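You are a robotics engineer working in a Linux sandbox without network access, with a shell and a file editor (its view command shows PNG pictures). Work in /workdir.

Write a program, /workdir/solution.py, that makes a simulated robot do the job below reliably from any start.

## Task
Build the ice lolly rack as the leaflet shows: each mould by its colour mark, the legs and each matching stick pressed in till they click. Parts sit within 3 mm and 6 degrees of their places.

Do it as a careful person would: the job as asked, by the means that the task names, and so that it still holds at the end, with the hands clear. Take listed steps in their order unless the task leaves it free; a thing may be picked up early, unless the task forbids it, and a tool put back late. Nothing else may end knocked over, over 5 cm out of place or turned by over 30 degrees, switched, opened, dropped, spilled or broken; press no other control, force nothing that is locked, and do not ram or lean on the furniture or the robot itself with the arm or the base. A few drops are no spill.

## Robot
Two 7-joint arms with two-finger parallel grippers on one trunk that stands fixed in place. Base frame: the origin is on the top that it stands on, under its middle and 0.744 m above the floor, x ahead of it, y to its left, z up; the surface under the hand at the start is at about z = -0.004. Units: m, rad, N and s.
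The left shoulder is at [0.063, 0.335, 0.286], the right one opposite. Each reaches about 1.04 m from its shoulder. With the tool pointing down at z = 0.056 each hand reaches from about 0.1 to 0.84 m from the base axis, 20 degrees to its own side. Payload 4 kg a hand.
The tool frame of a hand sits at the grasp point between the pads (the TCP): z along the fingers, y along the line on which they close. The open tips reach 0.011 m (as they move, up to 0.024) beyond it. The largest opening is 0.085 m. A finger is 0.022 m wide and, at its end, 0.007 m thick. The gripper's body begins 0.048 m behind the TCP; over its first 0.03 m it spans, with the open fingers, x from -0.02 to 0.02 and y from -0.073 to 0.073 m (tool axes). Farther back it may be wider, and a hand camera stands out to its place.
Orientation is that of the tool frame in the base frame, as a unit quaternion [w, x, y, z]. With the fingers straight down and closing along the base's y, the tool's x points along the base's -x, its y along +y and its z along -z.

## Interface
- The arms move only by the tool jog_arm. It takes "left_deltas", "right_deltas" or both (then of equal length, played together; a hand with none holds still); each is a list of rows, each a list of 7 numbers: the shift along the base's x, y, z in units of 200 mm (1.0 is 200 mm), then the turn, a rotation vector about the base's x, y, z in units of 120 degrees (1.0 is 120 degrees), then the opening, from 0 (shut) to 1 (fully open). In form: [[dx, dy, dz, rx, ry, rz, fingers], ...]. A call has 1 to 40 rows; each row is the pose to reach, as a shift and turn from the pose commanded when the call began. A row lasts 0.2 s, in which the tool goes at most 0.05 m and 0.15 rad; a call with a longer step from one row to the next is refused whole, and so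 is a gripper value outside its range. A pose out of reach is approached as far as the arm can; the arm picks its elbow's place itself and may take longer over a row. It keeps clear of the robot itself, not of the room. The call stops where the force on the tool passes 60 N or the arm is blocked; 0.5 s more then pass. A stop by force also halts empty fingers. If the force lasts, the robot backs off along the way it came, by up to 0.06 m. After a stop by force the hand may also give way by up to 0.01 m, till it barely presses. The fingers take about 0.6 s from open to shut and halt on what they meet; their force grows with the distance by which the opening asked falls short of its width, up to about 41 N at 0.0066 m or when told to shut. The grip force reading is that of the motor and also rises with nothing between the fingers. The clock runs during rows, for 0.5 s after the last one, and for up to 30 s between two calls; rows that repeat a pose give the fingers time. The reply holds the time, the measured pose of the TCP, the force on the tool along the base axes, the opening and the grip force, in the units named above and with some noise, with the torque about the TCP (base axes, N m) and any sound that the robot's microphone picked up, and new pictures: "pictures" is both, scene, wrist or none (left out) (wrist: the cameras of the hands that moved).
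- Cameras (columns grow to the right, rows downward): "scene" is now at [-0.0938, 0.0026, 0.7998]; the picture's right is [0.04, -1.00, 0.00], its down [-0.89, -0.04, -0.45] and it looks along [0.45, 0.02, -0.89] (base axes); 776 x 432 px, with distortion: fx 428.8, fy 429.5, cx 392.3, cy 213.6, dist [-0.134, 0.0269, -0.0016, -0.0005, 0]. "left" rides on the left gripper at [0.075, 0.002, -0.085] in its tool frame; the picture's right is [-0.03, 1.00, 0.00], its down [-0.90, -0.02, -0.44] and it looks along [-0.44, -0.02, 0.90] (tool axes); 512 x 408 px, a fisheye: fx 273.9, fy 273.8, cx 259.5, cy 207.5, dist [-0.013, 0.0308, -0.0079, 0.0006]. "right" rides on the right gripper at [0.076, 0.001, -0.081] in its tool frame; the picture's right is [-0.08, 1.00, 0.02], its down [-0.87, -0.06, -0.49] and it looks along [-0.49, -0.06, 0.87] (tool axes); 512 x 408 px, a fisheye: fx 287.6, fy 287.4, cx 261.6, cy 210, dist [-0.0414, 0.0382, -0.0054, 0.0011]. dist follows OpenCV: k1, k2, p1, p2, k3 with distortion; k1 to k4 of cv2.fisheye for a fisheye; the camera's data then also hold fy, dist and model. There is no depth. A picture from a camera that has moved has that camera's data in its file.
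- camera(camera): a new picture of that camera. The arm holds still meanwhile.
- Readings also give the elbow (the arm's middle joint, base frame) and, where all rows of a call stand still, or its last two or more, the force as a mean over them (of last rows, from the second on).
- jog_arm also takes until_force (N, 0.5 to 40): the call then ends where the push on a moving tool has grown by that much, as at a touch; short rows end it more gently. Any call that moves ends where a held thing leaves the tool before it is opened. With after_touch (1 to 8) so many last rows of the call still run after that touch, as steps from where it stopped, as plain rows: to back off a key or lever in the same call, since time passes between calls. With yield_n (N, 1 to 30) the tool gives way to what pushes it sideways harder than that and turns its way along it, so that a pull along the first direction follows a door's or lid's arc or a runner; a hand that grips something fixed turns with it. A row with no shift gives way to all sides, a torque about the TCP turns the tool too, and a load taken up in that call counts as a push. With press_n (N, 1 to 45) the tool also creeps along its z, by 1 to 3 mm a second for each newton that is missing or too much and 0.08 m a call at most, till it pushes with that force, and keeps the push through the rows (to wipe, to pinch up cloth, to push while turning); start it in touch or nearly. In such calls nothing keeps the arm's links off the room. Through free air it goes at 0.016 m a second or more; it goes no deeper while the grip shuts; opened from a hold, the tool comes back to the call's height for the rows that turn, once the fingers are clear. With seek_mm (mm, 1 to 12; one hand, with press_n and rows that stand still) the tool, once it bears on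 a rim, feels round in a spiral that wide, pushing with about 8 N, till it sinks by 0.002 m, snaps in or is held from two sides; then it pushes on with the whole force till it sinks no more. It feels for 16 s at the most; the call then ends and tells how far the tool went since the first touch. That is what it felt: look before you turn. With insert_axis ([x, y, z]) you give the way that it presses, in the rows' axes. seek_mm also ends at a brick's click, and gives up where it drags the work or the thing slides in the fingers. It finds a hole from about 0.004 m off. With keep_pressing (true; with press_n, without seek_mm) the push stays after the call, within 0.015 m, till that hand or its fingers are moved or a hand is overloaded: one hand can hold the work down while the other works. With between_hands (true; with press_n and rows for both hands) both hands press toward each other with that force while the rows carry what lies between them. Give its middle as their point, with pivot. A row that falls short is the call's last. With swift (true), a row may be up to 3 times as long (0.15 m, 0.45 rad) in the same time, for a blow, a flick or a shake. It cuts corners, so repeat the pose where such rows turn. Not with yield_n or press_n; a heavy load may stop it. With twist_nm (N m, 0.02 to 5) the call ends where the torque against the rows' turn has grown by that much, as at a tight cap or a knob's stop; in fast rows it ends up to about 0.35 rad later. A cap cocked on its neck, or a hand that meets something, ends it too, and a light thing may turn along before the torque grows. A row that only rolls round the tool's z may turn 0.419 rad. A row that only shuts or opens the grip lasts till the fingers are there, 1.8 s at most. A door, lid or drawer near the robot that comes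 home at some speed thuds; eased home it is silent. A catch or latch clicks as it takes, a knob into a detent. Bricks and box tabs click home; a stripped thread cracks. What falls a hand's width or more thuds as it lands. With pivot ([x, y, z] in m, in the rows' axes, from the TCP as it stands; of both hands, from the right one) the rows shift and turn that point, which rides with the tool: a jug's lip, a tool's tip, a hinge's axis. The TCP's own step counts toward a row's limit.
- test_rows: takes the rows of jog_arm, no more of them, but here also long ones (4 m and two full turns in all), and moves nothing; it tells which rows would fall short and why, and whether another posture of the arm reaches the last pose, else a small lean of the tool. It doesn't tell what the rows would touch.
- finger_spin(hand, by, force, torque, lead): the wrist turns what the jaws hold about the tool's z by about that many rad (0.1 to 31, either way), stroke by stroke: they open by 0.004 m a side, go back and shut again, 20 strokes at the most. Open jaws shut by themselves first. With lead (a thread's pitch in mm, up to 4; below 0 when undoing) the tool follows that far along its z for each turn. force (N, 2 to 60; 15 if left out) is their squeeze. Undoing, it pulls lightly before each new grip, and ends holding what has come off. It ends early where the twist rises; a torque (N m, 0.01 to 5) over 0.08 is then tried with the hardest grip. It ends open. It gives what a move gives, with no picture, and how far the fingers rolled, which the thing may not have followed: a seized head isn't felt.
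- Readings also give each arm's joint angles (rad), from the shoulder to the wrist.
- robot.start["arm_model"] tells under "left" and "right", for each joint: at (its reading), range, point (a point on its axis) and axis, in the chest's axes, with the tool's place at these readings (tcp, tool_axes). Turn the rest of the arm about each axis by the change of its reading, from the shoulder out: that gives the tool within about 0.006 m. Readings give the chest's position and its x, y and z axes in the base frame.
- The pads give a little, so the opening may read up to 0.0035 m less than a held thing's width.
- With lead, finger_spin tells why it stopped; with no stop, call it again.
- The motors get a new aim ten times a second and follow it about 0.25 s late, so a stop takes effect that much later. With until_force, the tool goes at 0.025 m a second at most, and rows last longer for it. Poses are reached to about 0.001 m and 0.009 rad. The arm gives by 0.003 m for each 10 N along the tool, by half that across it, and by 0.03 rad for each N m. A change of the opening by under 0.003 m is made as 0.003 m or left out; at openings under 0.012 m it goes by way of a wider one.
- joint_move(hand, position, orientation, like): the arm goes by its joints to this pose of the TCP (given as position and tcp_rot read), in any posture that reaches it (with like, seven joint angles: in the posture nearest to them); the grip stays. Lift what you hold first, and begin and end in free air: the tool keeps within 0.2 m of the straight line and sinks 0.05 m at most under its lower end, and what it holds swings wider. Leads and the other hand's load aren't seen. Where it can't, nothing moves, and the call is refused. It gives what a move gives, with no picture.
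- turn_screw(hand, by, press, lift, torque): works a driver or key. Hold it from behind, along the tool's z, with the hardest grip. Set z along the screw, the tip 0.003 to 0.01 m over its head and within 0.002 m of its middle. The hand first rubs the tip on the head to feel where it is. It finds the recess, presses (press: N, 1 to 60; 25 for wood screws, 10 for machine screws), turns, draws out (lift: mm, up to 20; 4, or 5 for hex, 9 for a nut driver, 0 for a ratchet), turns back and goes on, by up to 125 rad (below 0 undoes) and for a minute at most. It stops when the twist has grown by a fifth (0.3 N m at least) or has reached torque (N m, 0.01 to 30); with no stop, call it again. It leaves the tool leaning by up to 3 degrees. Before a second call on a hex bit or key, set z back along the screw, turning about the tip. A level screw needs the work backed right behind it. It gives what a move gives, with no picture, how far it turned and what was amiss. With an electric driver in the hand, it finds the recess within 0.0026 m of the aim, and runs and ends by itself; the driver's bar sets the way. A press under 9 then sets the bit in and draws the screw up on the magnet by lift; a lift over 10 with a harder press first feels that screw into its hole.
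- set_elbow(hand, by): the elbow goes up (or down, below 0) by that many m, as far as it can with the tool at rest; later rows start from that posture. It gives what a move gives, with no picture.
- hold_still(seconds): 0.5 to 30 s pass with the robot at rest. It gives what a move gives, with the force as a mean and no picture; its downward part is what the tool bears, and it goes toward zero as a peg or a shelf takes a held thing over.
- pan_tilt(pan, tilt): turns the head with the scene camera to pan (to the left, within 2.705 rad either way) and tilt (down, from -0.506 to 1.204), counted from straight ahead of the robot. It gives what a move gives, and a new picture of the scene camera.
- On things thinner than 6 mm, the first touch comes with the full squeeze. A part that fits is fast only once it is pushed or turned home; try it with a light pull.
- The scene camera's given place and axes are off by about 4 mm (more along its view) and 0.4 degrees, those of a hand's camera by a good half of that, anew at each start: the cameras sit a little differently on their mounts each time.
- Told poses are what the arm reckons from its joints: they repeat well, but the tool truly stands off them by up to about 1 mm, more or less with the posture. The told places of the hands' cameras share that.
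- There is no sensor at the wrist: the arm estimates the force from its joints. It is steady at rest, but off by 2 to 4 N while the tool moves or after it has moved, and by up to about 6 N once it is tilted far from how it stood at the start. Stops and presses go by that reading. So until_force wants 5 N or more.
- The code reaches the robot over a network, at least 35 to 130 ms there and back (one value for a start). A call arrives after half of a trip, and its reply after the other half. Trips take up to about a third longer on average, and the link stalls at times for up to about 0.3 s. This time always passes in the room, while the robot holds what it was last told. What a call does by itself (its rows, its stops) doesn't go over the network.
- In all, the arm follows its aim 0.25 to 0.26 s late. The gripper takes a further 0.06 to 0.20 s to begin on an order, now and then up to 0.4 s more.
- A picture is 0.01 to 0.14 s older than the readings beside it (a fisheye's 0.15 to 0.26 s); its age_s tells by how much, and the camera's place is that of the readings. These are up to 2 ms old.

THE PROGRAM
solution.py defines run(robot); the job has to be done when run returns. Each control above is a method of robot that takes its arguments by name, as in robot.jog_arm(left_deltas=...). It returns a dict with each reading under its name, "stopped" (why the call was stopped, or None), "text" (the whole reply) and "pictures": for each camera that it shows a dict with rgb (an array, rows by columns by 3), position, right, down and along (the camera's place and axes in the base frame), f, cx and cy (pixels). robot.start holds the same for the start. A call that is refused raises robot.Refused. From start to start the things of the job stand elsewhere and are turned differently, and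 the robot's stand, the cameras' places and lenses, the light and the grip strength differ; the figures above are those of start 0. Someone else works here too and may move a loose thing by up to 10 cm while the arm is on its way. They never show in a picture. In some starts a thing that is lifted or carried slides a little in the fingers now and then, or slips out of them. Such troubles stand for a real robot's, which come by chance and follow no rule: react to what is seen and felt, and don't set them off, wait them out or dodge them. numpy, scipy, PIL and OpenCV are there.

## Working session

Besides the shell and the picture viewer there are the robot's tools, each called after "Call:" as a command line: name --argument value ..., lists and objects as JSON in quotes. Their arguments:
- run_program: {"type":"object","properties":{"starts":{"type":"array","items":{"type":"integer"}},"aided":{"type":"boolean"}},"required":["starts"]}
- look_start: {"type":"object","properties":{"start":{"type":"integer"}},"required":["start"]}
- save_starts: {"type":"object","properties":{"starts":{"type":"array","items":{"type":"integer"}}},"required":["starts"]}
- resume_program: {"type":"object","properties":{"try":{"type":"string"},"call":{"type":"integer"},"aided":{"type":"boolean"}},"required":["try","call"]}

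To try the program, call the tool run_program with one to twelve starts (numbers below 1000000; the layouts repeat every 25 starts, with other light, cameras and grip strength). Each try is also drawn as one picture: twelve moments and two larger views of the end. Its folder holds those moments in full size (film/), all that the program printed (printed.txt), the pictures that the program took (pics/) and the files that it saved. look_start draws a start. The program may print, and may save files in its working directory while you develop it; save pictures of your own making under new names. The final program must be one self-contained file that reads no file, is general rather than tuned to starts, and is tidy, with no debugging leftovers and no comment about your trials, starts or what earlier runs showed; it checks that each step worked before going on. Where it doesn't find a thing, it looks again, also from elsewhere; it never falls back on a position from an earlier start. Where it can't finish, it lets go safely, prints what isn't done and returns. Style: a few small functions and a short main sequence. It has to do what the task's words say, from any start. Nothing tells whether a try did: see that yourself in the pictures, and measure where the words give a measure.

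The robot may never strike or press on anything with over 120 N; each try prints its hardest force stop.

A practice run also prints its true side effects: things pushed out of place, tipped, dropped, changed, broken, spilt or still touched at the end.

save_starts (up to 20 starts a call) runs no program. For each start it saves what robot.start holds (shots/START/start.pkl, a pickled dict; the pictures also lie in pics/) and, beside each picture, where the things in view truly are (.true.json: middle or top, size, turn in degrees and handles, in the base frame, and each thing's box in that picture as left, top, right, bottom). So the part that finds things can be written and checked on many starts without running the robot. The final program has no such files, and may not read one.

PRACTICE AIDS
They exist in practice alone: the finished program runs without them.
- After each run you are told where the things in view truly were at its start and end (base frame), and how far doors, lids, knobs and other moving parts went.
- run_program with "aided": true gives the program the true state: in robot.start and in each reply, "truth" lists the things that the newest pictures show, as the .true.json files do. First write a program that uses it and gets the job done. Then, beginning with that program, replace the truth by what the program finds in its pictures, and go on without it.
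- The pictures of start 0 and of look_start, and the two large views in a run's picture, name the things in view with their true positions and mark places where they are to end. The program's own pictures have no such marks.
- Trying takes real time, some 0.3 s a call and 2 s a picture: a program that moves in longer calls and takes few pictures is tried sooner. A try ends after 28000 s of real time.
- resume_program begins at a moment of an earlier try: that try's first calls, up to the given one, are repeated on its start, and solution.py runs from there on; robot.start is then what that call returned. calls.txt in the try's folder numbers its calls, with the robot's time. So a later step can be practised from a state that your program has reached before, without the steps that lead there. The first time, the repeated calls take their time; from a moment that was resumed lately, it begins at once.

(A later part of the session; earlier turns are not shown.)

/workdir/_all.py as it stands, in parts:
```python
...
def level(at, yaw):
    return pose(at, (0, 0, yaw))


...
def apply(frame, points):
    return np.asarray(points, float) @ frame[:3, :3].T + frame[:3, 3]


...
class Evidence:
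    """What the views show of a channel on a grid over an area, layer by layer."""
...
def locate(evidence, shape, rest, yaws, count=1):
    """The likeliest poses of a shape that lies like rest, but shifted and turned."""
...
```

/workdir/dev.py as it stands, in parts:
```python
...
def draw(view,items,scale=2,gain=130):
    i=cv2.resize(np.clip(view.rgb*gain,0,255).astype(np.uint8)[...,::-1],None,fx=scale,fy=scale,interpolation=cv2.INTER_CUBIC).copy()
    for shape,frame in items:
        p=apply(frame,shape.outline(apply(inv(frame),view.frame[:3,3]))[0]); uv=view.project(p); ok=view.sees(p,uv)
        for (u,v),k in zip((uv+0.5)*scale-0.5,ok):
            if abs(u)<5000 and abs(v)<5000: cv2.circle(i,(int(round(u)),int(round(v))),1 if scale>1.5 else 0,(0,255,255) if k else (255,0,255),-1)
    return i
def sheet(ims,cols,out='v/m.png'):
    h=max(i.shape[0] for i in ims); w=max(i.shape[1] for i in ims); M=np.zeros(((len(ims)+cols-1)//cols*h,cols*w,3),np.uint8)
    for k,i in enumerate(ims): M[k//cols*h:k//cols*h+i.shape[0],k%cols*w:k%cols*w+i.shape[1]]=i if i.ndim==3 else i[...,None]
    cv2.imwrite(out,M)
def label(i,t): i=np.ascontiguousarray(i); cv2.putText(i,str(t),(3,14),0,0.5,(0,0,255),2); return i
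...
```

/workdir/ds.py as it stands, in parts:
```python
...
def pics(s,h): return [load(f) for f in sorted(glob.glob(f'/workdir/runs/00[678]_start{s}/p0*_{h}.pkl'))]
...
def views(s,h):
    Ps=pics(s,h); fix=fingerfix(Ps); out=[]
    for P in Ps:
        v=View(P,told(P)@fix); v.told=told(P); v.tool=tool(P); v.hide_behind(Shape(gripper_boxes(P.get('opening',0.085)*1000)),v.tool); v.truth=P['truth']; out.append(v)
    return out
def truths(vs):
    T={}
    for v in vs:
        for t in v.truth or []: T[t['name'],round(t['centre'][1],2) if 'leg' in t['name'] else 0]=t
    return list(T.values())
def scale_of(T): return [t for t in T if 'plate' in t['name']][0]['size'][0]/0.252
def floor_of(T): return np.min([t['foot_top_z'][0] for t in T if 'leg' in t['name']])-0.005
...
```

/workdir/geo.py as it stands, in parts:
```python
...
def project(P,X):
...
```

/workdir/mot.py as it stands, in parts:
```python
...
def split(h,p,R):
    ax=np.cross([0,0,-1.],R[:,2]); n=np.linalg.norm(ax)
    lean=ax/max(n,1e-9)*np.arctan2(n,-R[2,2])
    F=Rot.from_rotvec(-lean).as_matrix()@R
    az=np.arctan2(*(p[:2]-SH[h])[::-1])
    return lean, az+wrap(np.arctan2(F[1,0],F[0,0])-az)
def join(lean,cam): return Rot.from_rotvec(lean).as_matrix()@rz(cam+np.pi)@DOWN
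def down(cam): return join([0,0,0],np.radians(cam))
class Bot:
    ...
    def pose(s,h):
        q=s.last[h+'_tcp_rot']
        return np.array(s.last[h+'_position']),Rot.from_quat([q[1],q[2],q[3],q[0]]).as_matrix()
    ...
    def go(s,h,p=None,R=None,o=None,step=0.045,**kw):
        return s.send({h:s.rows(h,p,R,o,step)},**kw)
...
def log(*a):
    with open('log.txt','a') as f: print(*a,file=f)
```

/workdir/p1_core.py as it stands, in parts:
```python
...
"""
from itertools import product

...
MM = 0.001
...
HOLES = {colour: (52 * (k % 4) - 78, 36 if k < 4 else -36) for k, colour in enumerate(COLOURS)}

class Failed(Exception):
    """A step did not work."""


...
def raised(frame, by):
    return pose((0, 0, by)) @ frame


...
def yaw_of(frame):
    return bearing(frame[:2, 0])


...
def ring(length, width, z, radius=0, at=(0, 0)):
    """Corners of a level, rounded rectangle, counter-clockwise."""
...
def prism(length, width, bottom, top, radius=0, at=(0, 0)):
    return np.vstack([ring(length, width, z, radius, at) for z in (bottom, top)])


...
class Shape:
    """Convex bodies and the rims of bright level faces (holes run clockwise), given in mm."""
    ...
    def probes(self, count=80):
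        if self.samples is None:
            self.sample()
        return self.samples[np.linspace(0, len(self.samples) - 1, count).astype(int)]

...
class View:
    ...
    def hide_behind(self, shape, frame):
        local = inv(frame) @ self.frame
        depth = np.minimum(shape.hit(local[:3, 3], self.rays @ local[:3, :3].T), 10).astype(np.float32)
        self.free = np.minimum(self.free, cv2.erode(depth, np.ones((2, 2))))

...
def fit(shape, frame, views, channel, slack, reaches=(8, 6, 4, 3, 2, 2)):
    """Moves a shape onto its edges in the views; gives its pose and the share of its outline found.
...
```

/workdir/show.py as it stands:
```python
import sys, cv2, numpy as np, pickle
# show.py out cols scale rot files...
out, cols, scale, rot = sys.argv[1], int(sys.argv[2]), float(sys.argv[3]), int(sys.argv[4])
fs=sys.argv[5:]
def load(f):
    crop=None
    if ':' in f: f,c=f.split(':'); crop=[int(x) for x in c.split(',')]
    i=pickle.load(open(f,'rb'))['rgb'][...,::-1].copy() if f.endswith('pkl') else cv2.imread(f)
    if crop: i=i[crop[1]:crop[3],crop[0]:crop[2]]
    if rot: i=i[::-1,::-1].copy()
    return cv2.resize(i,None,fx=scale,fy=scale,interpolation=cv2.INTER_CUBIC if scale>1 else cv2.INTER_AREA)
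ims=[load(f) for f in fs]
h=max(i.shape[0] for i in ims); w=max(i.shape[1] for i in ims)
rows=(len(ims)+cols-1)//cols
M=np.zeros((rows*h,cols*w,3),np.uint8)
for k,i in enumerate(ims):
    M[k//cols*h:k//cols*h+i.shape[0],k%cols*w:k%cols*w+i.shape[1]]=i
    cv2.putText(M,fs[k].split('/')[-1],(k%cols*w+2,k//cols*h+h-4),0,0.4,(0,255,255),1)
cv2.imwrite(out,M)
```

View /workdir/v/m.png

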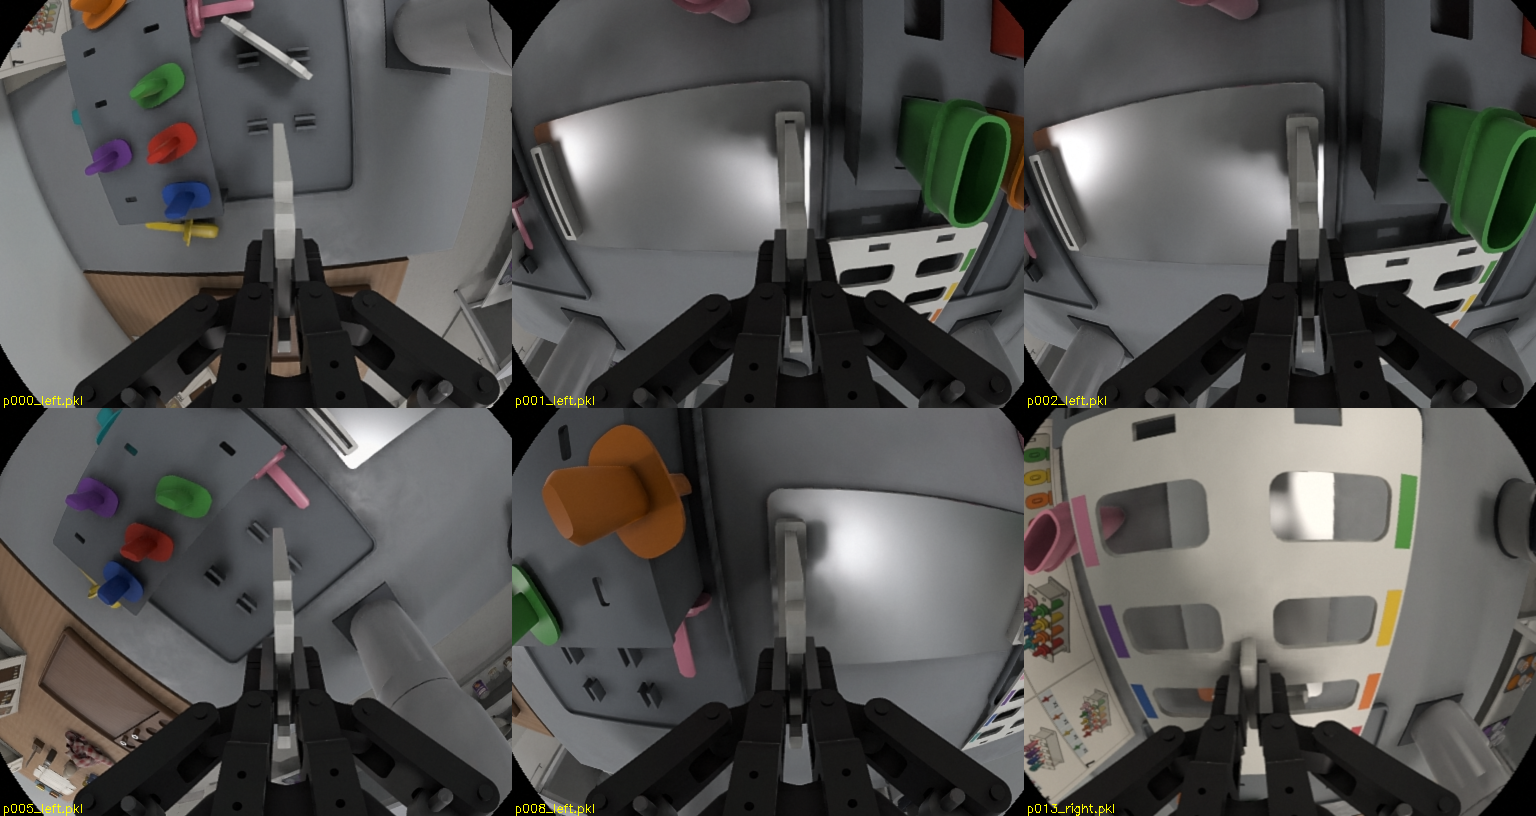

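```bash
cd /workdir
cat > xp.py <<'E'
from mot import *
class X(Bot):
    def G(b,h,p=None,*a,**k):
        t=k.pop('t',0); b.go(h,p,*a,hold=k.pop('hold',2),**k); L=b.last
        log(b.n,h,L[h+'_position'],L[h+'_opening'],L[h+'_ft_force'],L[h+'_wrist_torque'],L.get('clock'),L.get('heard',''),(L['stopped'] or '')[:90])
        x=[l for l in L['text'].split('\n') if not l.startswith(('left_','right_','chest','head','clock','stopped')) and 'joints allow' not in l and 'picture' not in l]
        if x: log('   TEXT',x)
        if t: log('   q',L[h+'_joint angles'],L[h+'_elbow'])
    def TR(b,h,*names):
        b.go(h,hold=1,pictures='wrist')
        for t in b.last['truth']:
            if any(n in t['name'] for n in names): log('   truth',t['name'],t['centre'],t['yaw'],t['tilt'],t['foot_top_z'])
E
sed -i "s/        if s.last\['stopped'\]: print.*//" mot.py
cat > solution.py <<'E'
import sys; sys.path.insert(0,'/workdir')
from xp import *
def run(robot):
    b=X(robot); S=1.0516; G=b.G; TR=b.TR; b.open['right']=0
    c=np.array([.3445,.0995]); a=np.radians(-89.3); u=np.array([np.cos(a),np.sin(a)]); v=np.array([-u[1],u[0]])
    R=join([0.11,0,0],a)
    G('right',[*c,.17],R,t=1); TR('right','plate','leg')
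    t=[t for t in b.last['truth'] if 'plate' in t['name']][0]
    p=b.pose('right')[0][:2]+c-t['centre'][:2]+[0.001,0.0015]
    G('right',[*p,.148],R); TR('right','plate')
    G('right',[*p,.115],R,step=.002,until_force=6); TR('right','plate','leg')
    G('right',hold=10,press_n=10,seek_mm=4); TR('right','plate','leg')
    G('right',o=.03); G('right',[*p,.25],down(-89.3)); TR('right','plate','leg')
    for name,x,y,az,hx,hy,off in (('red',.48,-.158,-1,-78,-36,(0,0)),('green',.397,-.097,1,78,-36,(.002,.002))):
        G('right',[x,y,.25],down(az),.045); G('right',[x,y,.116],down(az)); G('right',o=0); G('right',[x,y,.26]); TR('right',name+' m')
        p=c+S*.001*(hx*u+hy*v)+off
        G('right',[*p,.26],down(.7)); G('right',[*p,.16],down(.7)); G('right',[*p,.11],down(.7),step=.003,until_force=6); TR('right',name+' m','plate')
        G('right',o=.045); G('right',[*p,.26]); TR('right',name+' m','plate')
    G('right',[.4,-.3,.3],down(0))
    for name,x,y,az,hx,hy,off in (('red',.372,.449,21,-78,-36,(0,0)),('green',.375,.386,20,78,-36,(.002,.002))):
        G('left',[x,y,.25],down(az),.03); G('left',[x,y,.115],down(az)); G('left',o=0); G('left',[x,y,.28]); TR('left',name+' s')
        p=c+S*.001*(hx*u+hy*v)+off
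        G('left',[*p,.28],down(.7)); G('left',[*p,.18],down(.7)); TR('left',name); G('left',[*p,.14],down(.7),step=.002,until_force=6); TR('left',name,'plate')
        if 0: continue
        G('left',hold=10,press_n=40); TR('left',name,'plate')
        G('left',o=.03); G('left',[*p,.26]); TR('left',name,'plate')
E
```

```text
(no output)
```

Call:
resume_program --try "010_start108" --call 44 --aided true

```text
start 108: the program ran to its end; ended at 197 s after 66 calls; force stops 0; side effects: none; picture: runs/011_start108/film.png
truly, at the start (base frame, m): rack plate middle [0.185, -0.135, 0.027], turned 6.0 degrees; red mould middle [0.48, -0.158, 0.054], turned -91.0 degrees; orange mould middle [0.398, -0.159, 0.054], turned -97.0 degrees; yellow mould middle [0.482, -0.283, 0.054], turned 91.0 degrees; green mould middle [0.397, -0.097, 0.054], turned -89.0 degrees; teal mould middle [0.401, -0.285, 0.054], turned 91.0 degrees; blue mould middle [0.547, -0.177, 0.049], turned -87.0 degrees; purple mould middle [0.399, -0.222, 0.054], turned 86.0 degrees; pink mould middle [0.483, 0.021, 0.049], turned 123.0 degrees; rack leg middle [0.261, 0.468, 0.054], turned -2.0 degrees; rack leg middle [0.263, 0.364, 0.054], turned -130.0 degrees; red stick middle [0.372, 0.449, 0.065], turned 111.0 degrees; orange stick middle [0.426, 0.284, 0.065], turned 111.0 degrees; yellow stick middle [0.415, 0.596, 0.016], turned 158.0 degrees; green stick middle [0.375, 0.386, 0.065], turned -70.0 degrees; teal stick middle [0.512, 0.402, 0.016], turned -3.0 degrees
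truly, at the end (base frame, m): rack plate middle [0.345, 0.1, 0.109], turned -89.0 degrees; red mould middle [0.307, 0.181, 0.068], turned -90.0 degrees; orange mould middle [0.398, -0.159, 0.054], turned -97.0 degrees; yellow mould middle [0.482, -0.283, 0.054], turned 91.0 degrees; green mould middle [0.309, 0.018, 0.068], turned -89.0 degrees; teal mould middle [0.401, -0.285, 0.054], turned 91.0 degrees; blue mould middle [0.547, -0.177, 0.049], turned -87.0 degrees; purple mould middle [0.399, -0.222, 0.054], turned 86.0 degrees; pink mould middle [0.483, 0.021, 0.049], turned 123.0 degrees; rack leg middle [0.346, -0.02, 0.055], turned 91.0 degrees; rack leg middle [0.343, 0.219, 0.055], turned -89.0 degrees; red stick middle [0.307, 0.181, 0.11], turned 90.0 degrees; orange stick middle [0.426, 0.284, 0.065], turned 111.0 degrees; yellow stick middle [0.415, 0.596, 0.016], turned 158.0 degrees; green stick middle [0.31, 0.018, 0.11], turned -89.0 degrees; teal stick middle [0.512, 0.402, 0.016], turned -3.0 degrees
```

```bash
cd /workdir && cat $(ls -d runs/* | tail -1)/log.txt
```

```text
0 right [0.3449, 0.0981, 0.1702] 0.0064 [0.3, 0.1, -1.6] [0.02, 0.11, -0.11] 89.3  
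   q [0.787, 0.576, -0.255, 1.559, 0.108, 0.944, -2.609] [0.2249, -0.1732, 0.6399]
   truth rack plate [0.345, 0.099, 0.151] -89.0 1 [0.134, 0.167]
   truth rack leg [0.346, -0.02, 0.055] 91.0 0 [0.003, 0.107]
   truth rack leg [0.343, 0.219, 0.055] -89.0 0 [0.003, 0.107]
1 right [0.3449, 0.1, 0.148] 0.0064 [0.0, -0.9, -0.9] [0.2, 0.1, -0.04] 91.4  
   truth rack plate [0.345, 0.101, 0.129] -90.0 0 [0.115, 0.143]
2 right [0.3456, 0.1013, 0.14] 0.0064 [-0.7, -2.3, 0.7] [0.31, -0.17, -0.04] 94.5  stopped in row 7 (right hand): the force on the tool changed by as much as was asked; the 
   truth rack plate [0.346, 0.101, 0.121] -89.0 0 [0.107, 0.134]
   truth rack leg [0.346, -0.02, 0.055] 91.0 0 [0.003, 0.107]
   truth rack leg [0.343, 0.219, 0.055] -89.0 0 [0.003, 0.107]
3 right [0.3449, 0.0984, 0.1283] 0.0064 [-1.4, -1.1, 1.6] [0.1, -0.21, -0.02] 100.1  stopped in row 11 (right hand): it sank and bears again, or is held from two sides; the co
   TEXT ['the right tool went since the first touch: [-0.001, -0.0026, -0.0116]']
   truth rack plate [0.345, 0.099, 0.109] -89.0 0 [0.095, 0.123]
   truth rack leg [0.346, -0.021, 0.055] 91.0 0 [0.003, 0.107]
   truth rack leg [0.343, 0.219, 0.055] -89.0 0 [0.003, 0.107]
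4 right [0.3449, 0.0985, 0.1282] 0.0301 [-0.8, -0.7, 1.1] [0.09, -0.19, -0.01] 102.6  
4 right [0.3452, 0.1001, 0.2506] 0.0301 [0.6, 0.0, 0.3] [-0.01, 0.05, -0.02] 104.2  
   truth rack plate [0.345, 0.099, 0.109] -89.0 0 [0.095, 0.123]
   truth rack leg [0.346, -0.021, 0.055] 91.0 0 [0.003, 0.107]
   truth rack leg [0.343, 0.219, 0.055] -89.0 0 [0.003, 0.107]
5 right [0.4801, -0.1576, 0.2503] 0.0448 [-1.5, -1.2, 0.0] [0.01, -0.24, -0.04] 108.5  
5 right [0.4802, -0.1577, 0.1153] 0.0448 [0.7, -0.5, 1.9] [0.08, -0.08, 0.16] 110.1  
5 right [0.4802, -0.1578, 0.1154] 0.0269 [0.6, -0.5, 1.8] [0.08, -0.09, 0.15] 111.6  
5 right [0.4797, -0.158, 0.2605] 0.0269 [-1.2, -0.3, 0.2] [0.04, -0.16, 0.0] 113.4  
   truth red mould [0.48, -0.158, 0.199] -91.0 0 [0.147, 0.252]
6 right [0.3058, 0.1813, 0.2596] 0.0269 [-1.8, -0.7, 1.0] [0.08, -0.36, 0.05] 117.2  
6 right [0.3055, 0.1804, 0.1603] 0.0269 [0.5, -0.6, 0.1] [-0.06, 0.04, 0.0] 118.7  
6 right [0.3056, 0.1813, 0.1299] 0.0269 [1.9, 0.4, 2.0] [-0.02, 0.2, 0.03] 121.9  stopped in row 13 (right hand): the force on the tool changed by as much as was asked; the
   truth rack plate [0.345, 0.099, 0.109] -89.0 0 [0.095, 0.123]
   truth red mould [0.306, 0.181, 0.068] -89.0 1 [0.016, 0.121]
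7 right [0.3056, 0.1813, 0.1299] 0.0448 [1.8, 0.3, 1.5] [0.0, 0.17, 0.02] 124.4  
7 right [0.3056, 0.1812, 0.2603] 0.0448 [-1.5, -2.4, 2.3] [0.24, -0.21, 0.04] 126.0  
   truth rack plate [0.345, 0.099, 0.109] -89.0 0 [0.095, 0.123]
   truth red mould [0.306, 0.181, 0.068] -89.0 0 [0.016, 0.121]
8 right [0.397, -0.0974, 0.2496] 0.0448 [-0.6, -0.5, 1.3] [-0.02, -0.02, -0.07] 129.4  
8 right [0.3963, -0.0968, 0.1161] 0.0448 [0.4, -1.0, 1.6] [0.17, -0.05, 0.05] 130.9  
8 right [0.3968, -0.0968, 0.1163] 0.0269 [0.7, -1.1, 0.8] [0.24, 0.1, 0.06] 132.5  
8 right [0.3972, -0.097, 0.2604] 0.0269 [0.4, -0.8, 0.7] [0.03, 0.06, -0.06] 134.3  
   truth green mould [0.397, -0.097, 0.198] -89.0 0 [0.146, 0.251]
9 right [0.3096, 0.019, 0.2594] 0.0269 [0.5, -0.2, -0.5] [-0.07, -0.09, 0.03] 137.2  
9 right [0.3096, 0.0195, 0.1603] 0.0269 [-1.2, -2.7, -0.5] [0.4, -0.17, 0.07] 138.8  
9 right [0.3095, 0.0186, 0.1302] 0.0269 [-0.4, -0.1, 1.8] [-0.04, -0.08, 0.15] 141.8  stopped in row 12 (right hand): the force on the tool changed by as much as was asked; the
   truth rack plate [0.345, 0.1, 0.109] -89.0 0 [0.095, 0.123]
   truth green mould [0.309, 0.018, 0.068] -89.0 0 [0.016, 0.121]
10 right [0.3095, 0.0186, 0.1302] 0.0448 [-0.4, -0.1, 1.2] [-0.04, -0.11, 0.15] 144.1  
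10 right [0.3098, 0.0192, 0.2598] 0.0448 [0.4, 0.1, -0.7] [-0.13, -0.05, 0.02] 145.7  
   truth rack plate [0.345, 0.1, 0.109] -89.0 0 [0.095, 0.123]
   truth green mould [0.309, 0.018, 0.068] -89.0 0 [0.016, 0.121]
11 right [0.3995, -0.3003, 0.3007] 0.0448 [-1.7, 0.6, 0.9] [-0.2, -0.24, -0.02] 149.2  
11 left [0.3719, 0.4487, 0.2499] 0.0301 [-1.3, 0.3, 0.7] [0.0, -0.06, 0.13] 151.0  
11 left [0.3717, 0.4489, 0.1148] 0.0301 [-2.9, -0.1, 0.2] [0.2, -0.44, 0.14] 152.6  
11 left [0.3717, 0.4489, 0.1147] 0.0109 [-2.9, 0.0, 0.2] [0.2, -0.46, 0.13] 154.2  
11 left [0.3723, 0.449, 0.2803] 0.0109 [-1.6, 0.1, -0.5] [0.05, -0.25, -0.04] 155.9  
   truth red stick [0.373, 0.449, 0.23] 111.0 0 [0.174, 0.287]
12 left [0.3058, 0.1815, 0.2805] 0.0109 [-2.2, 1.4, -0.8] [-0.14, -0.08, 0.0] 159.5  
12 left [0.306, 0.1809, 0.1829] 0.0109 [-1.3, 2.1, 10.2] [0.22, -0.16, 0.23] 161.1  
   truth red mould [0.306, 0.181, 0.068] -89.0 0 [0.016, 0.121]
   truth red stick [0.306, 0.181, 0.132] 91.0 0 [0.075, 0.189]
13 left [0.3057, 0.1804, 0.1816] 0.0109 [-1.3, 0.4, 0.2] [-0.01, -0.26, 0.22] 163.2  stopped in row 3 (left hand): the force on the tool changed by as much as was asked; the c
   truth rack plate [0.345, 0.1, 0.109] -89.0 0 [0.095, 0.123]
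   truth red mould [0.306, 0.181, 0.068] -89.0 0 [0.016, 0.121]
   truth red stick [0.306, 0.181, 0.132] 91.0 0 [0.075, 0.189]
14 left [0.3068, 0.1804, 0.1601] 0.0109 [-5.3, 5.7, 39.4] [-0.01, 0.03, 0.06] 166.9 snap 
   TEXT ['heard: snap']
   truth rack plate [0.345, 0.1, 0.109] -89.0 0 [0.095, 0.123]
   truth red mould [0.306, 0.181, 0.068] -89.0 0 [0.015, 0.121]
   truth red stick [0.307, 0.18, 0.11] 91.0 0 [0.053, 0.167]
15 left [0.3068, 0.1802, 0.1602] 0.0294 [-1.2, 0.6, 0.1] [-0.01, -0.15, 0.01] 170.6  
15 left [0.3044, 0.1819, 0.2468] 0.0294 [-1.4, 0.3, -0.6] [-0.09, -0.08, 0.14] 172.1  
   truth rack plate [0.345, 0.1, 0.109] -89.0 0 [0.095, 0.123]
   truth red mould [0.306, 0.18, 0.068] -89.0 0 [0.016, 0.121]
   truth red stick [0.307, 0.18, 0.11] 91.0 0 [0.053, 0.167]
16 left [0.3748, 0.3864, 0.2498] 0.0294 [-2.0, 0.2, 0.5] [0.01, -0.33, 0.02] 175.1  
16 left [0.3749, 0.3854, 0.1152] 0.0294 [-1.7, 1.0, 0.4] [-0.09, -0.15, 0.21] 176.7  
16 left [0.3749, 0.3856, 0.1152] 0.0109 [-1.1, 1.8, 1.2] [-0.02, -0.09, 0.22] 178.2  
16 left [0.3754, 0.3856, 0.28] 0.0109 [-2.4, 0.8, -0.1] [0.04, -0.26, 0.06] 180.0  
   truth green stick [0.375, 0.386, 0.23] -70.0 0 [0.173, 0.286]
17 left [0.3089, 0.0191, 0.2797] 0.0109 [-0.7, -0.2, 0.5] [0.07, -0.01, 0.01] 183.8  
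17 left [0.31, 0.0181, 0.1861] 0.0109 [-1.3, 1.0, 14.7] [0.21, -0.05, 0.22] 185.3  
   truth green mould [0.309, 0.018, 0.068] -89.0 0 [0.016, 0.121]
   truth green stick [0.31, 0.018, 0.133] -89.0 0 [0.076, 0.19]
18 left [0.3098, 0.0187, 0.1835] 0.0109 [-1.4, -1.1, 2.0] [0.07, -0.1, 0.17] 187.4  stopped in row 3 (left hand): the force on the tool changed by as much as was asked; the c
   truth rack plate [0.345, 0.1, 0.109] -89.0 0 [0.095, 0.123]
   truth green mould [0.308, 0.018, 0.068] -89.0 0 [0.016, 0.121]
   truth green stick [0.31, 0.018, 0.133] -89.0 0 [0.076, 0.19]
19 left [0.3099, 0.0177, 0.1605] 0.0109 [-7.5, 7.0, 40.9] [0.07, 0.19, 0.23] 191.2 snap 
   TEXT ['heard: snap']
   truth rack plate [0.345, 0.1, 0.109] -89.0 0 [0.095, 0.123]
   truth green mould [0.309, 0.018, 0.068] -89.0 0 [0.016, 0.121]
   truth green stick [0.31, 0.018, 0.11] -89.0 0 [0.053, 0.167]
20 left [0.31, 0.018, 0.1606] 0.0294 [-1.8, -0.9, 0.0] [0.15, -0.14, 0.18] 194.7  
20 left [0.3097, 0.0206, 0.2437] 0.0294 [-0.9, -0.6, 0.7] [0.13, -0.1, -0.03] 196.2  
   truth rack plate [0.345, 0.1, 0.109] -89.0 0 [0.095, 0.123]
   truth green mould [0.309, 0.018, 0.068] -89.0 0 [0.016, 0.121]
   truth green stick [0.31, 0.018, 0.11] -89.0 0 [0.053, 0.167]
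```

```bash
cd /workdir
cat > t5.py <<'E'
from ds import *
ims=[]
for s in (101,102,105,106,109,113,118,121):
    P=pickle.load(open(f'shots/{s-100}/start.pkl','rb'))['pictures']['scene']
    ims.append(label(cv2.resize(P['rgb'][...,::-1],None,fx=.66,fy=.66),s))
R=pics(101,'right'); L=pics(101,'left')
sheet(ims,3)
E
python t5.py; python show.py v/m2.png 4 0.7 0 $(ls runs/005_start0/p0*_left.pkl | head -8)
```

```text
(no output)
```

View /workdir/v/m.png

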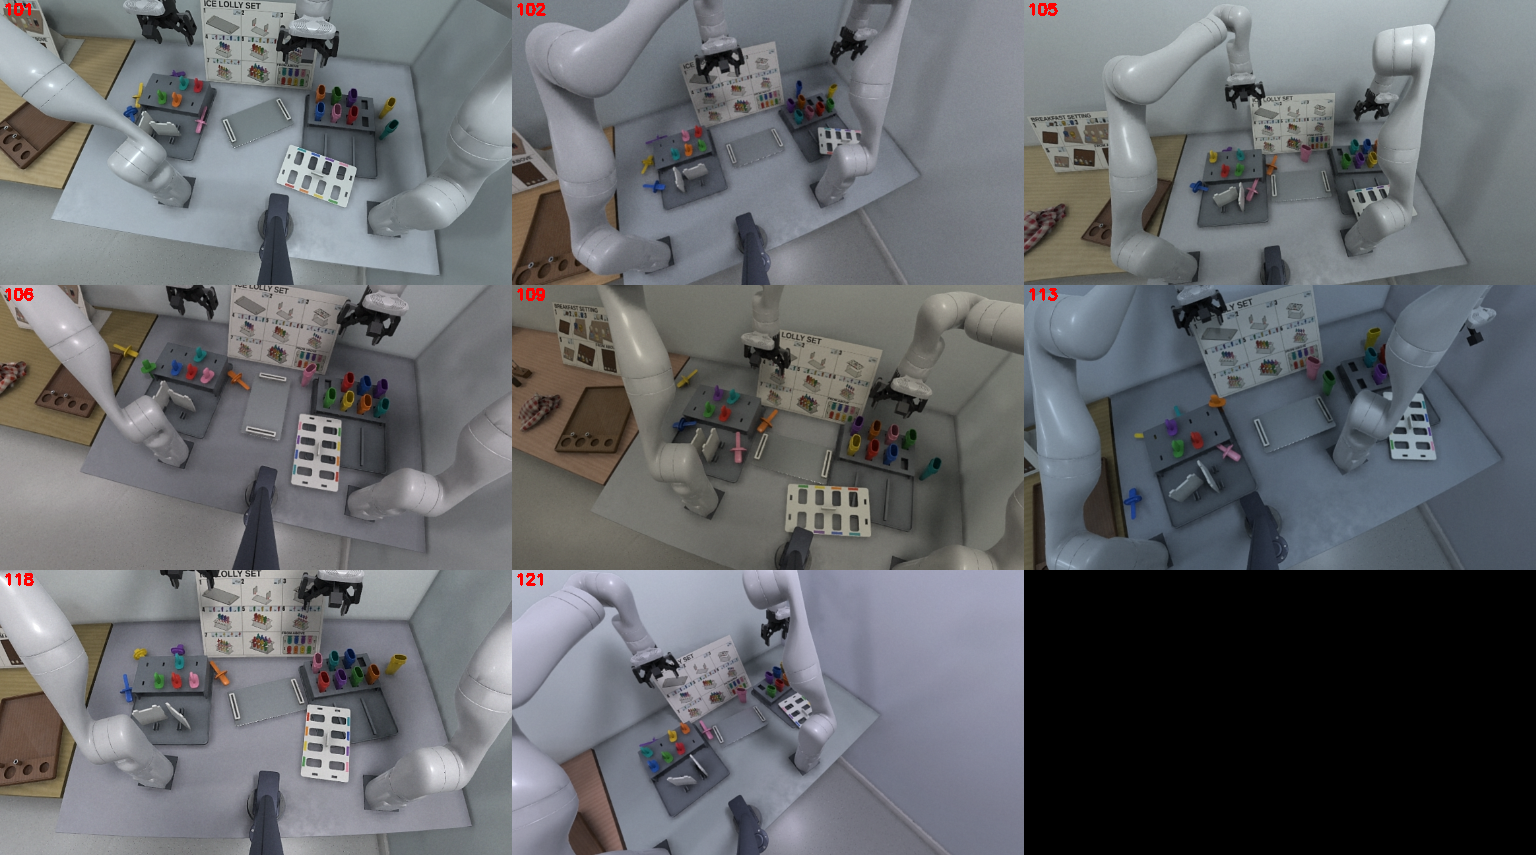

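```bash
cd /workdir && cat > t6.py <<'E'
from ds import *
import geo
from scipy.optimize import minimize
def rect(P,x,y,yaw,lean,z0,res=.002,U=(-.28,.28),V=(-.04,.38)):
    F=level((x,y,z0),yaw)@pose(turn=(0,lean,0))
    u=np.arange(U[1],U[0],-res); v=np.arange(V[1],V[0],-res)
    X=apply(F,np.stack(np.broadcast_arrays(0.,u[None],v[:,None]),-1))
    uv=geo.project(P,X).astype(np.float32)
    return cv2.remap(P['rgb'],uv[...,0],uv[...,1],cv2.INTER_LINEAR)
ims=[]
for s,y in ((101,.11),(109,.1),(118,.03),(100,-.07)):
    d=glob.glob(f'runs/00[678]_start{s}')[0]
    import json
    S=json.load(open(d+'/pics/000_scene.json')); 
    if s==101: print(S.keys())
    S['rgb']=cv2.imread(d+'/pics/000_scene.png')[...,::-1].copy()
    break
print(S.items().__repr__()[:900])
E
python t6.py; ls runs/007_start101/pics | head
```

```text
dict_keys(['position', 'right', 'down', 'along', 'f', 'cx', 'cy', 'fy', 'dist', 'model', 'age_s'])
dict_items([('position', [-0.0996, 0.0178, 0.8042]), ('right', [0.2807, -0.9598, 0.0]), ('down', [-0.8599, -0.2515, -0.4441]), ('along', [0.4263, 0.1247, -0.896]), ('f', 313.8), ('cx', 388.4), ('cy', 209.9), ('fy', 313.4), ('dist', [-0.0963, 0.0286, 0.0002, -0.0011, 0]), ('model', 'radial'), ('age_s', 0.037), ('rgb', array([[[ 94,  90,  93],
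        [ 94,  91,  93],
        [ 94,  91,  94],
        ...,
        [130, 127, 130],
        [129, 125, 130],
        [129, 124, 129]],

       [[ 92,  88,  91],
        [ 92,  88,  92],
        [ 92,  89,  92],
        ...,
        [128, 125, 130],
        [128, 124, 129],
        [128, 124, 128]],

       [[ 93,  89,  92],
        [ 93,  89,  93],
        [ 94,  90,  93],
        ...,
        [128, 124, 129],
        [128, 124, 129],
        [128, 125, 130]],

       ...,

       [[ 89,  88,  88],
        [ 90,  88,  88],
        [ 87,  85,  86]
000_left.json
000_left.png
000_right.json
000_right.png
000_scene.json
000_scene.png
001_left.json
001_left.png
001_right.json
001_right.png
```

```bash
cd /workdir && cat > t6.py <<'E'
from ds import *
import geo,json
from scipy.optimize import minimize
def rect(P,x,y,yaw,lean,z0,res=.002,U=(-.28,.28),V=(-.04,.38)):
    F=level((x,y,z0),yaw)@pose(turn=(0,lean,0))
    u=np.arange(U[1],U[0],-res); v=np.arange(V[1],V[0],-res)
    X=apply(F,np.stack(np.broadcast_arrays(0.,u[None],v[:,None]),-1))
    uv=geo.project(P,X).astype(np.float32)
    return cv2.remap(P['rgb'],uv[...,0],uv[...,1],cv2.INTER_LINEAR)
def hp(i):
    g=np.log(i.mean(2)+10); g=cv2.GaussianBlur(g,(0,0),1.5)-cv2.GaussianBlur(g,(0,0),8); g-=g.mean(); return g/(norm(g)+1e-9)
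ims=[]
for s,y in ((101,.11),(109,.1),(118,.03),(100,-.07),(107,.11),(106,.07)):
    d=glob.glob(f'runs/00[678]_start{s}')[0]
    S=json.load(open(d+'/pics/000_scene.json')); S['rgb']=cv2.imread(d+'/pics/000_scene.png')[...,::-1].copy()
    L=pics(s,'left'); TR=[t for P in L for t in P['truth']]; z0=floor_of(TR); sc=[t for t in TR if 'leg' in t['name']][0]['size'][2]/.099
    f=lambda a:-(hp(rect(S,a[0],y,a[1],a[2],z0,.003,(-.16,.16),(0,.16)))*hp(rect(L[2],a[0],y,a[1],a[2],z0,.003,(-.16,.16),(0,.16)))).sum()
    a=min(([x,w,l] for x in np.arange(.44,.6,.006) for w in np.arange(-.24,.25,.06) for l in (.25,.35)),key=f)
    r=minimize(f,a,method='Nelder-Mead'); print(s,r.fun,r.x,np.degrees(r.x[1:]),sc)
    for P in (S,L[2]):
        i=rect(P,r.x[0],y,r.x[1],r.x[2],z0,.0015)[...,::-1].copy()
        for k in np.arange(-.25,.26,.05): cv2.line(i,(int((.28-k)/.0015),0),(int((.28-k)/.0015),8),(0,0,255))
        for k in np.arange(0,.36,.05): cv2.line(i,(0,int((.38-k)/.0015)),(8,int((.38-k)/.0015)),(0,0,255))
        ims.append(i)
sheet(ims,4)
E
python t6.py
```

```text
101 -0.7460133375070007 [ 0.4918 -0.0033  0.7826] [-0.1892 44.8413] 0.9393939393939393
109 -0.2713289556076519 [0.5294 0.0022 0.0251] [0.1235 1.4365] 1.0505050505050504
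118 -0.8017060766782584 [0.5036 0.1286 0.5708] [ 7.3672 32.7032] 0.9494949494949495
100 -0.4368870732584031 [ 0.5211 -0.1204  0.3522] [-6.8961 20.178 ] 1.0707070707070707
107 -0.942648619757381 [0.5484 0.0733 0.5037] [ 4.1993 28.8584] 0.9292929292929293
106 -0.4520508166398852 [0.5247 0.0548 0.3442] [ 3.1385 19.7208] 1.0606060606060606
```

View /workdir/v/m.png

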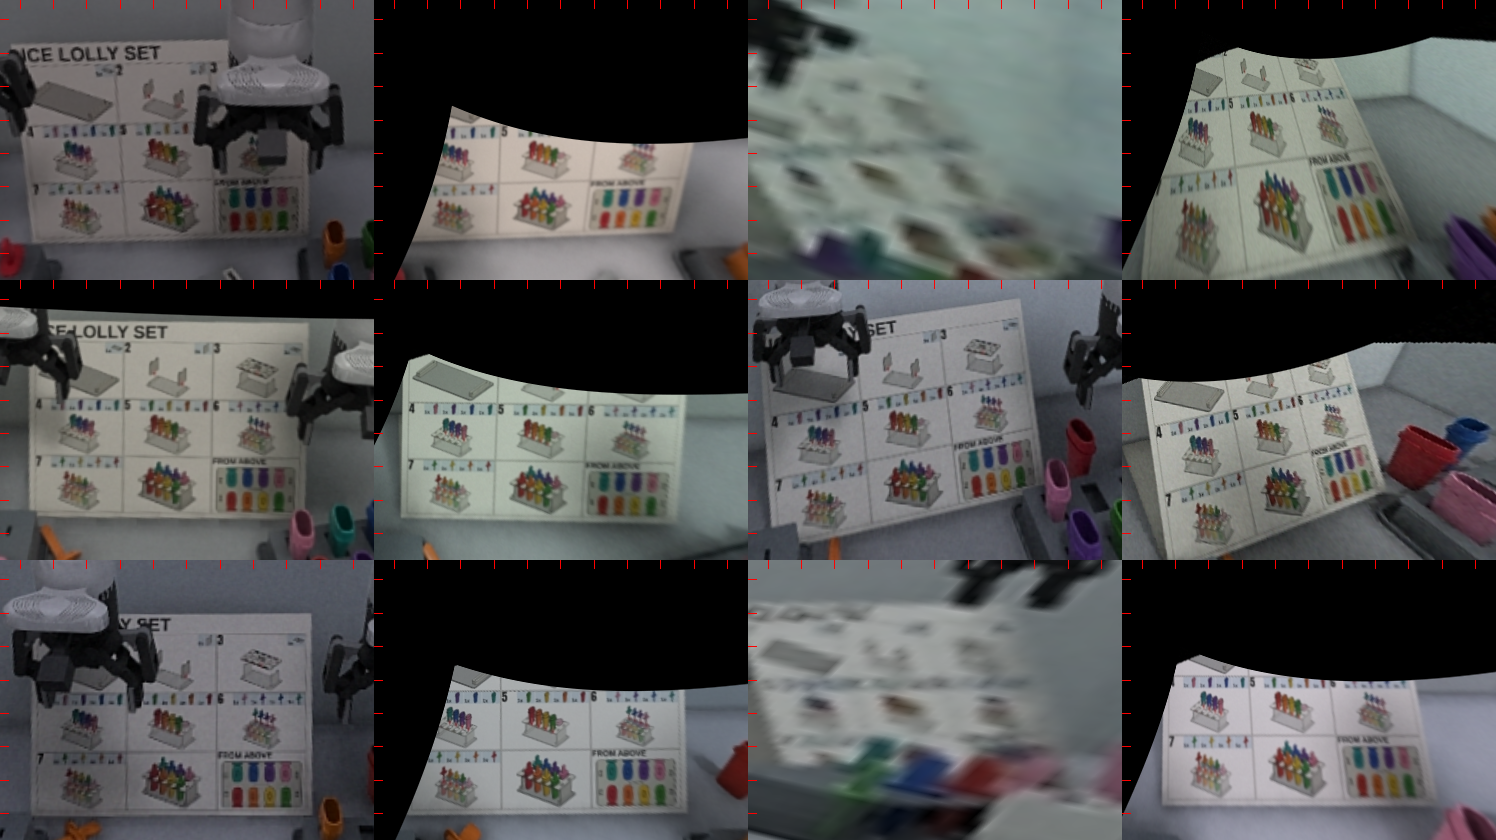

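```bash
cd /workdir && cat > p3_things.py <<'E'
# ---------------------------------------------------------------- things

@dataclass(eq=False)
class Thing:
    """Something on the table: its outline, its bulk, the ways it may rest, and where it is."""

    name: str
    look: Shape
    bulk: Shape
    rests: list
    channel: str = "white"
    cue: str = "relief"
    step: float = 2 * MM
    period: float = np.pi
    tilt: float = 0.0
    frame: np.ndarray = None


def make_base(scale):
    sockets = [(x, 0) for x in SOCKETS]
    rims = [ring(18, 104, 0, 0, at) for at in sockets] + [ring(6.6, 92, 0, 0, at)[::-1] for at in sockets]
    bodies = [prism(18, 104, -14, 0, 0, at) for at in sockets] + [prism(260, 130, -20, -14)]
    return Thing("base", Shape([], rims, scale), Shape(bodies, [], scale), [pose((0, 0, 20 * scale * MM))])


def make_leaflet():
    slope = pose(turn=(0, -np.pi / 3, 0))
    board = ring(297, 420, 0, 0, (148.5, 0))
    wedge = np.vstack([board, apply(inv(slope), ring(150, 420, 0, 0, (75, 0)))])
    return Thing("leaflet", Shape([], [board]), Shape([wedge]), [slope], step=4 * MM, period=1.0, tilt=0.02)


def make_stand(scale):
    slots = [ring(6, 16, 0, 0, at)[::-1] for at in product((-90, -30, 30, 90), (-39, 39))]
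    bridge = [prism(244, 144, -6, 0)] + [prism(6, 144, -65, 0, 0, (x, 0)) for x in (-119, 119)]
    return Thing("stand", Shape([], slots + [ring(244, 144, 0)], scale), Shape(bridge, [], scale),
                 [pose((0, 0, 70 * scale * MM))])


def make_plate(scale):
    holes = [ring(27, 49, 0, 9, at) for at in HOLES.values()]
    marks = [ring(32, 8, 0, 0, (x, np.sign(y) * 68)) for x, y in HOLES.values()]
    slots = [ring(7, 17, 0, 0, at) for at in product(SOCKETS, (-30, 30))]
    return Thing("plate", Shape([], [rim[::-1] for rim in holes + marks + slots], scale),
                 Shape([prism(252, 148, -4, 0), prism(40, 6, 0, 22)], [], scale),
                 [pose((0, 0, z * MM)) for z in (12, 24)], step=3 * MM, tilt=0.1)


def make_leg(scale):
    tops = [ring(44, 6, 0)] + [ring(*top, 0, (side * x, 0)) for *top, x in ((12, 6, 12, 30), (7, 6, 0, 41.5))
                               for side in (1, -1)]
    bodies = [prism(90, 6, -87, 0)] + [prism(16, 6, 0, 12, 0, (x, 0)) for x in (-30, 30)]
    return Thing("leg", Shape([], tops, scale), Shape(bodies, [], scale), [pose((0, 0, 92 * scale * MM))])


def make_mould(colour, scale):
    shape = Shape([prism(48, 26, -18, 0, 9), prism(54, 32, -21, -18, 12),
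                   np.vstack([ring(48, 26, -21, 9), ring(37, 18, -100, 6)])], [], scale)
    rests = [pose((0, 0, z * scale * MM), turn) for z, turn in ((103, (0, 0, 0)), (19, (1.48, 0, 0)))]
    return Thing(colour + " mould", shape, shape, rests, colour, colour, 4 * MM, 2 * np.pi, 0.03)


def make_stick(colour, scale):
    shape = Shape([prism(22, 10.4, 3, 43, 4), prism(56, 32, 0, 3, 13), prism(44, 22, -5, 0, 8),
                   prism(14, 3, -65, -5)], [], scale)
    rests = [pose((0, 0, z * scale * MM), (tilt, 0, 0)) for z, tilt in ((75, 0), (18, 1.34), (18, 1.85))]
    return Thing(colour + " stick", shape, shape, rests, colour, colour, 4 * MM, 2 * np.pi, 0.03)


def recognise(thing, views, area, table):
    """The best pose of a thing in the area, and how well the views bear it out."""
    evidence = Evidence(views, thing.cue, area, thing.step)
    guesses = []
    for rest in thing.rests:
        radius = norm(apply(rest, thing.look.probes()[:, 0])[:, :2], axis=1).max()
        yaws = np.arange(-thing.period / 2, thing.period / 2, 2 * thing.step / radius)
        guesses += locate(evidence, thing.look, raised(rest, table), yaws, 3)
    guesses.sort(key=lambda guess: -guess[0])
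    slack = (0.01, 0.01, 0.003, thing.tilt, thing.tilt, 0.2, 0)
    return max((fit(thing.look, frame, views, thing.channel, slack) for _, frame in guesses[:4]),
               key=lambda result: result[1])
E
python - <<'E'
s=open('/workdir/p1_core.py').read()
s=s.replace('from itertools import product','from dataclasses import dataclass\nfrom itertools import product')
s=s.replace('''

class Failed''','''SOCKETS = (-114, 114)


class Failed''',1)
open('/workdir/p1_core.py','w').write(s)
E
cat > t7.py <<'E'
from ds import *
ims=[]
def around(at,r): return [(at[0]-r,at[0]+r),(at[1]-r,at[1]+r)]
for s in map(int,sys.argv[2:]):
    R=views(s,'right'); L=views(s,'left'); TR=truths(R+L); sc=scale_of(TR); z0=floor_of(TR); t0=time.time()
    W=[R[1],R[2],L[1],L[2],R[-2]]; out=[]; things=[]
    def rec(th,vs,area):
        t=time.time(); th.frame,sup=recognise(th,vs,area,z0); things.append(th)
        for v in R+L: v.hide_behind(th.bulk,th.frame)
        out.append(f'{th.name} {sup:.2f} {th.frame[:3,3].round(3)} {np.degrees(yaw_of(th.frame)):.0f} {time.time()-t:.1f}s'); return th.frame
    B=rec(make_base(sc),W,((.15,.5),(-.4,.3))); y=B[1,3]
    rec(make_leaflet(),W+[R[-1]],((.4,.65),(y-.15,y+.15)))
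    T=rec(make_stand(sc),L[1:],((.25,.55),(y+.15,y+.55))); out.append(f'h{(T[2,3]-z0)/sc*1000:.1f}')
    T=rec(make_plate(sc),R[1:],((0,.6),(y-.55,y)))
    t=[t for t in TR if 'plate' in t['name']][0]; out.append(f"E{((apply(T,[0,0,.009*sc])-t['centre'])*1000).round(1)}")
    for k in (0,1):
        T=rec(make_leg(sc),L[1:],((.1,.45),(y+.1,y+.55)))
        e=min(((apply(T,[0,0,-.0375*sc])-t['centre'])*1000 for t in TR if 'leg' in t['name']),key=norm); out.append(f'E{e.round(1)}')
    print(s,' | '.join(out),flush=True)
    ims.append(label(draw(L[2],[(t.look,t.frame) for t in things],.75),s))
sheet(ims,4,sys.argv[1])
E
(python t7.py v/m.png 100 101 102 103 104 105 106 107 108 109 110 > a.txt & python t7.py v/m2.png 111 112 113 115 116 118 119 120 121 123 124 > b.txt; wait); cat a.txt b.txt
```

```text
Traceback (most recent call last):
  File "/workdir/t7.py", line 12, in <module>
    rec(make_leaflet(),W+[R[-1]],((.4,.65),(y-.15,y+.15)))
    ~~~^^^^^^^^^^^^^^^^^^^^^^^^^^^^^^^^^^^^^^^^^^^^^^^^^^^
  File "/workdir/t7.py", line 8, in rec
    t=time.time(); th.frame,sup=recognise(th,vs,area,z0); things.append(th)
                                ~~~~~~~~~^^^^^^^^^^^^^^^
  File "/workdir/_all.py", line 441, in recognise
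    guesses += locate(evidence, thing.look, raised(rest, table), yaws, 3)
               ~~~~~~^^^^^^^^^^^^^^^^^^^^^^^^^^^^^^^^^^^^^^^^^^^^^^^^^^^^
  File "/workdir/_all.py", line 354, in locate
    score = evidence.mean_at(apply(frame, inside)) - evidence.mean_at(apply(frame, outside))
            ~~~~~~~~~~~~~~~~^^^^^^^^^^^^^^^^^^^^^^
  File "/workdir/_all.py", line 343, in mean_at
    total += self.layer(layer)[row:row + rows, column:column + columns]
ValueError: operands could not be broadcast together with shapes (64,76) (49,76) (64,76) 
Traceback (most recent call last):
  File "/workdir/t7.py", line 12, in <module>
    rec(make_leaflet(),W+[R[-1]],((.4,.65),(y-.15,y+.15)))
    ~~~^^^^^^^^^^^^^^^^^^^^^^^^^^^^^^^^^^^^^^^^^^^^^^^^^^^
  File "/workdir/t7.py", line 8, in rec
    t=time.time(); th.frame,sup=recognise(th,vs,area,z0); things.append(th)
                                ~~~~~~~~~^^^^^^^^^^^^^^^
  File "/workdir/_all.py", line 441, in recognise
    guesses += locate(evidence, thing.look, raised(rest, table), yaws, 3)
               ~~~~~~^^^^^^^^^^^^^^^^^^^^^^^^^^^^^^^^^^^^^^^^^^^^^^^^^^^^
  File "/workdir/_all.py", line 354, in locate
    score = evidence.mean_at(apply(frame, inside)) - evidence.mean_at(apply(frame, outside))
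            ~~~~~~~~~~~~~~~~^^^^^^^^^^^^^^^^^^^^^^
  File "/workdir/_all.py", line 343, in mean_at
    total += self.layer(layer)[row:row + rows, column:column + columns]
ValueError: operands could not be broadcast together with shapes (64,76) (49,76) (64,76) 
```

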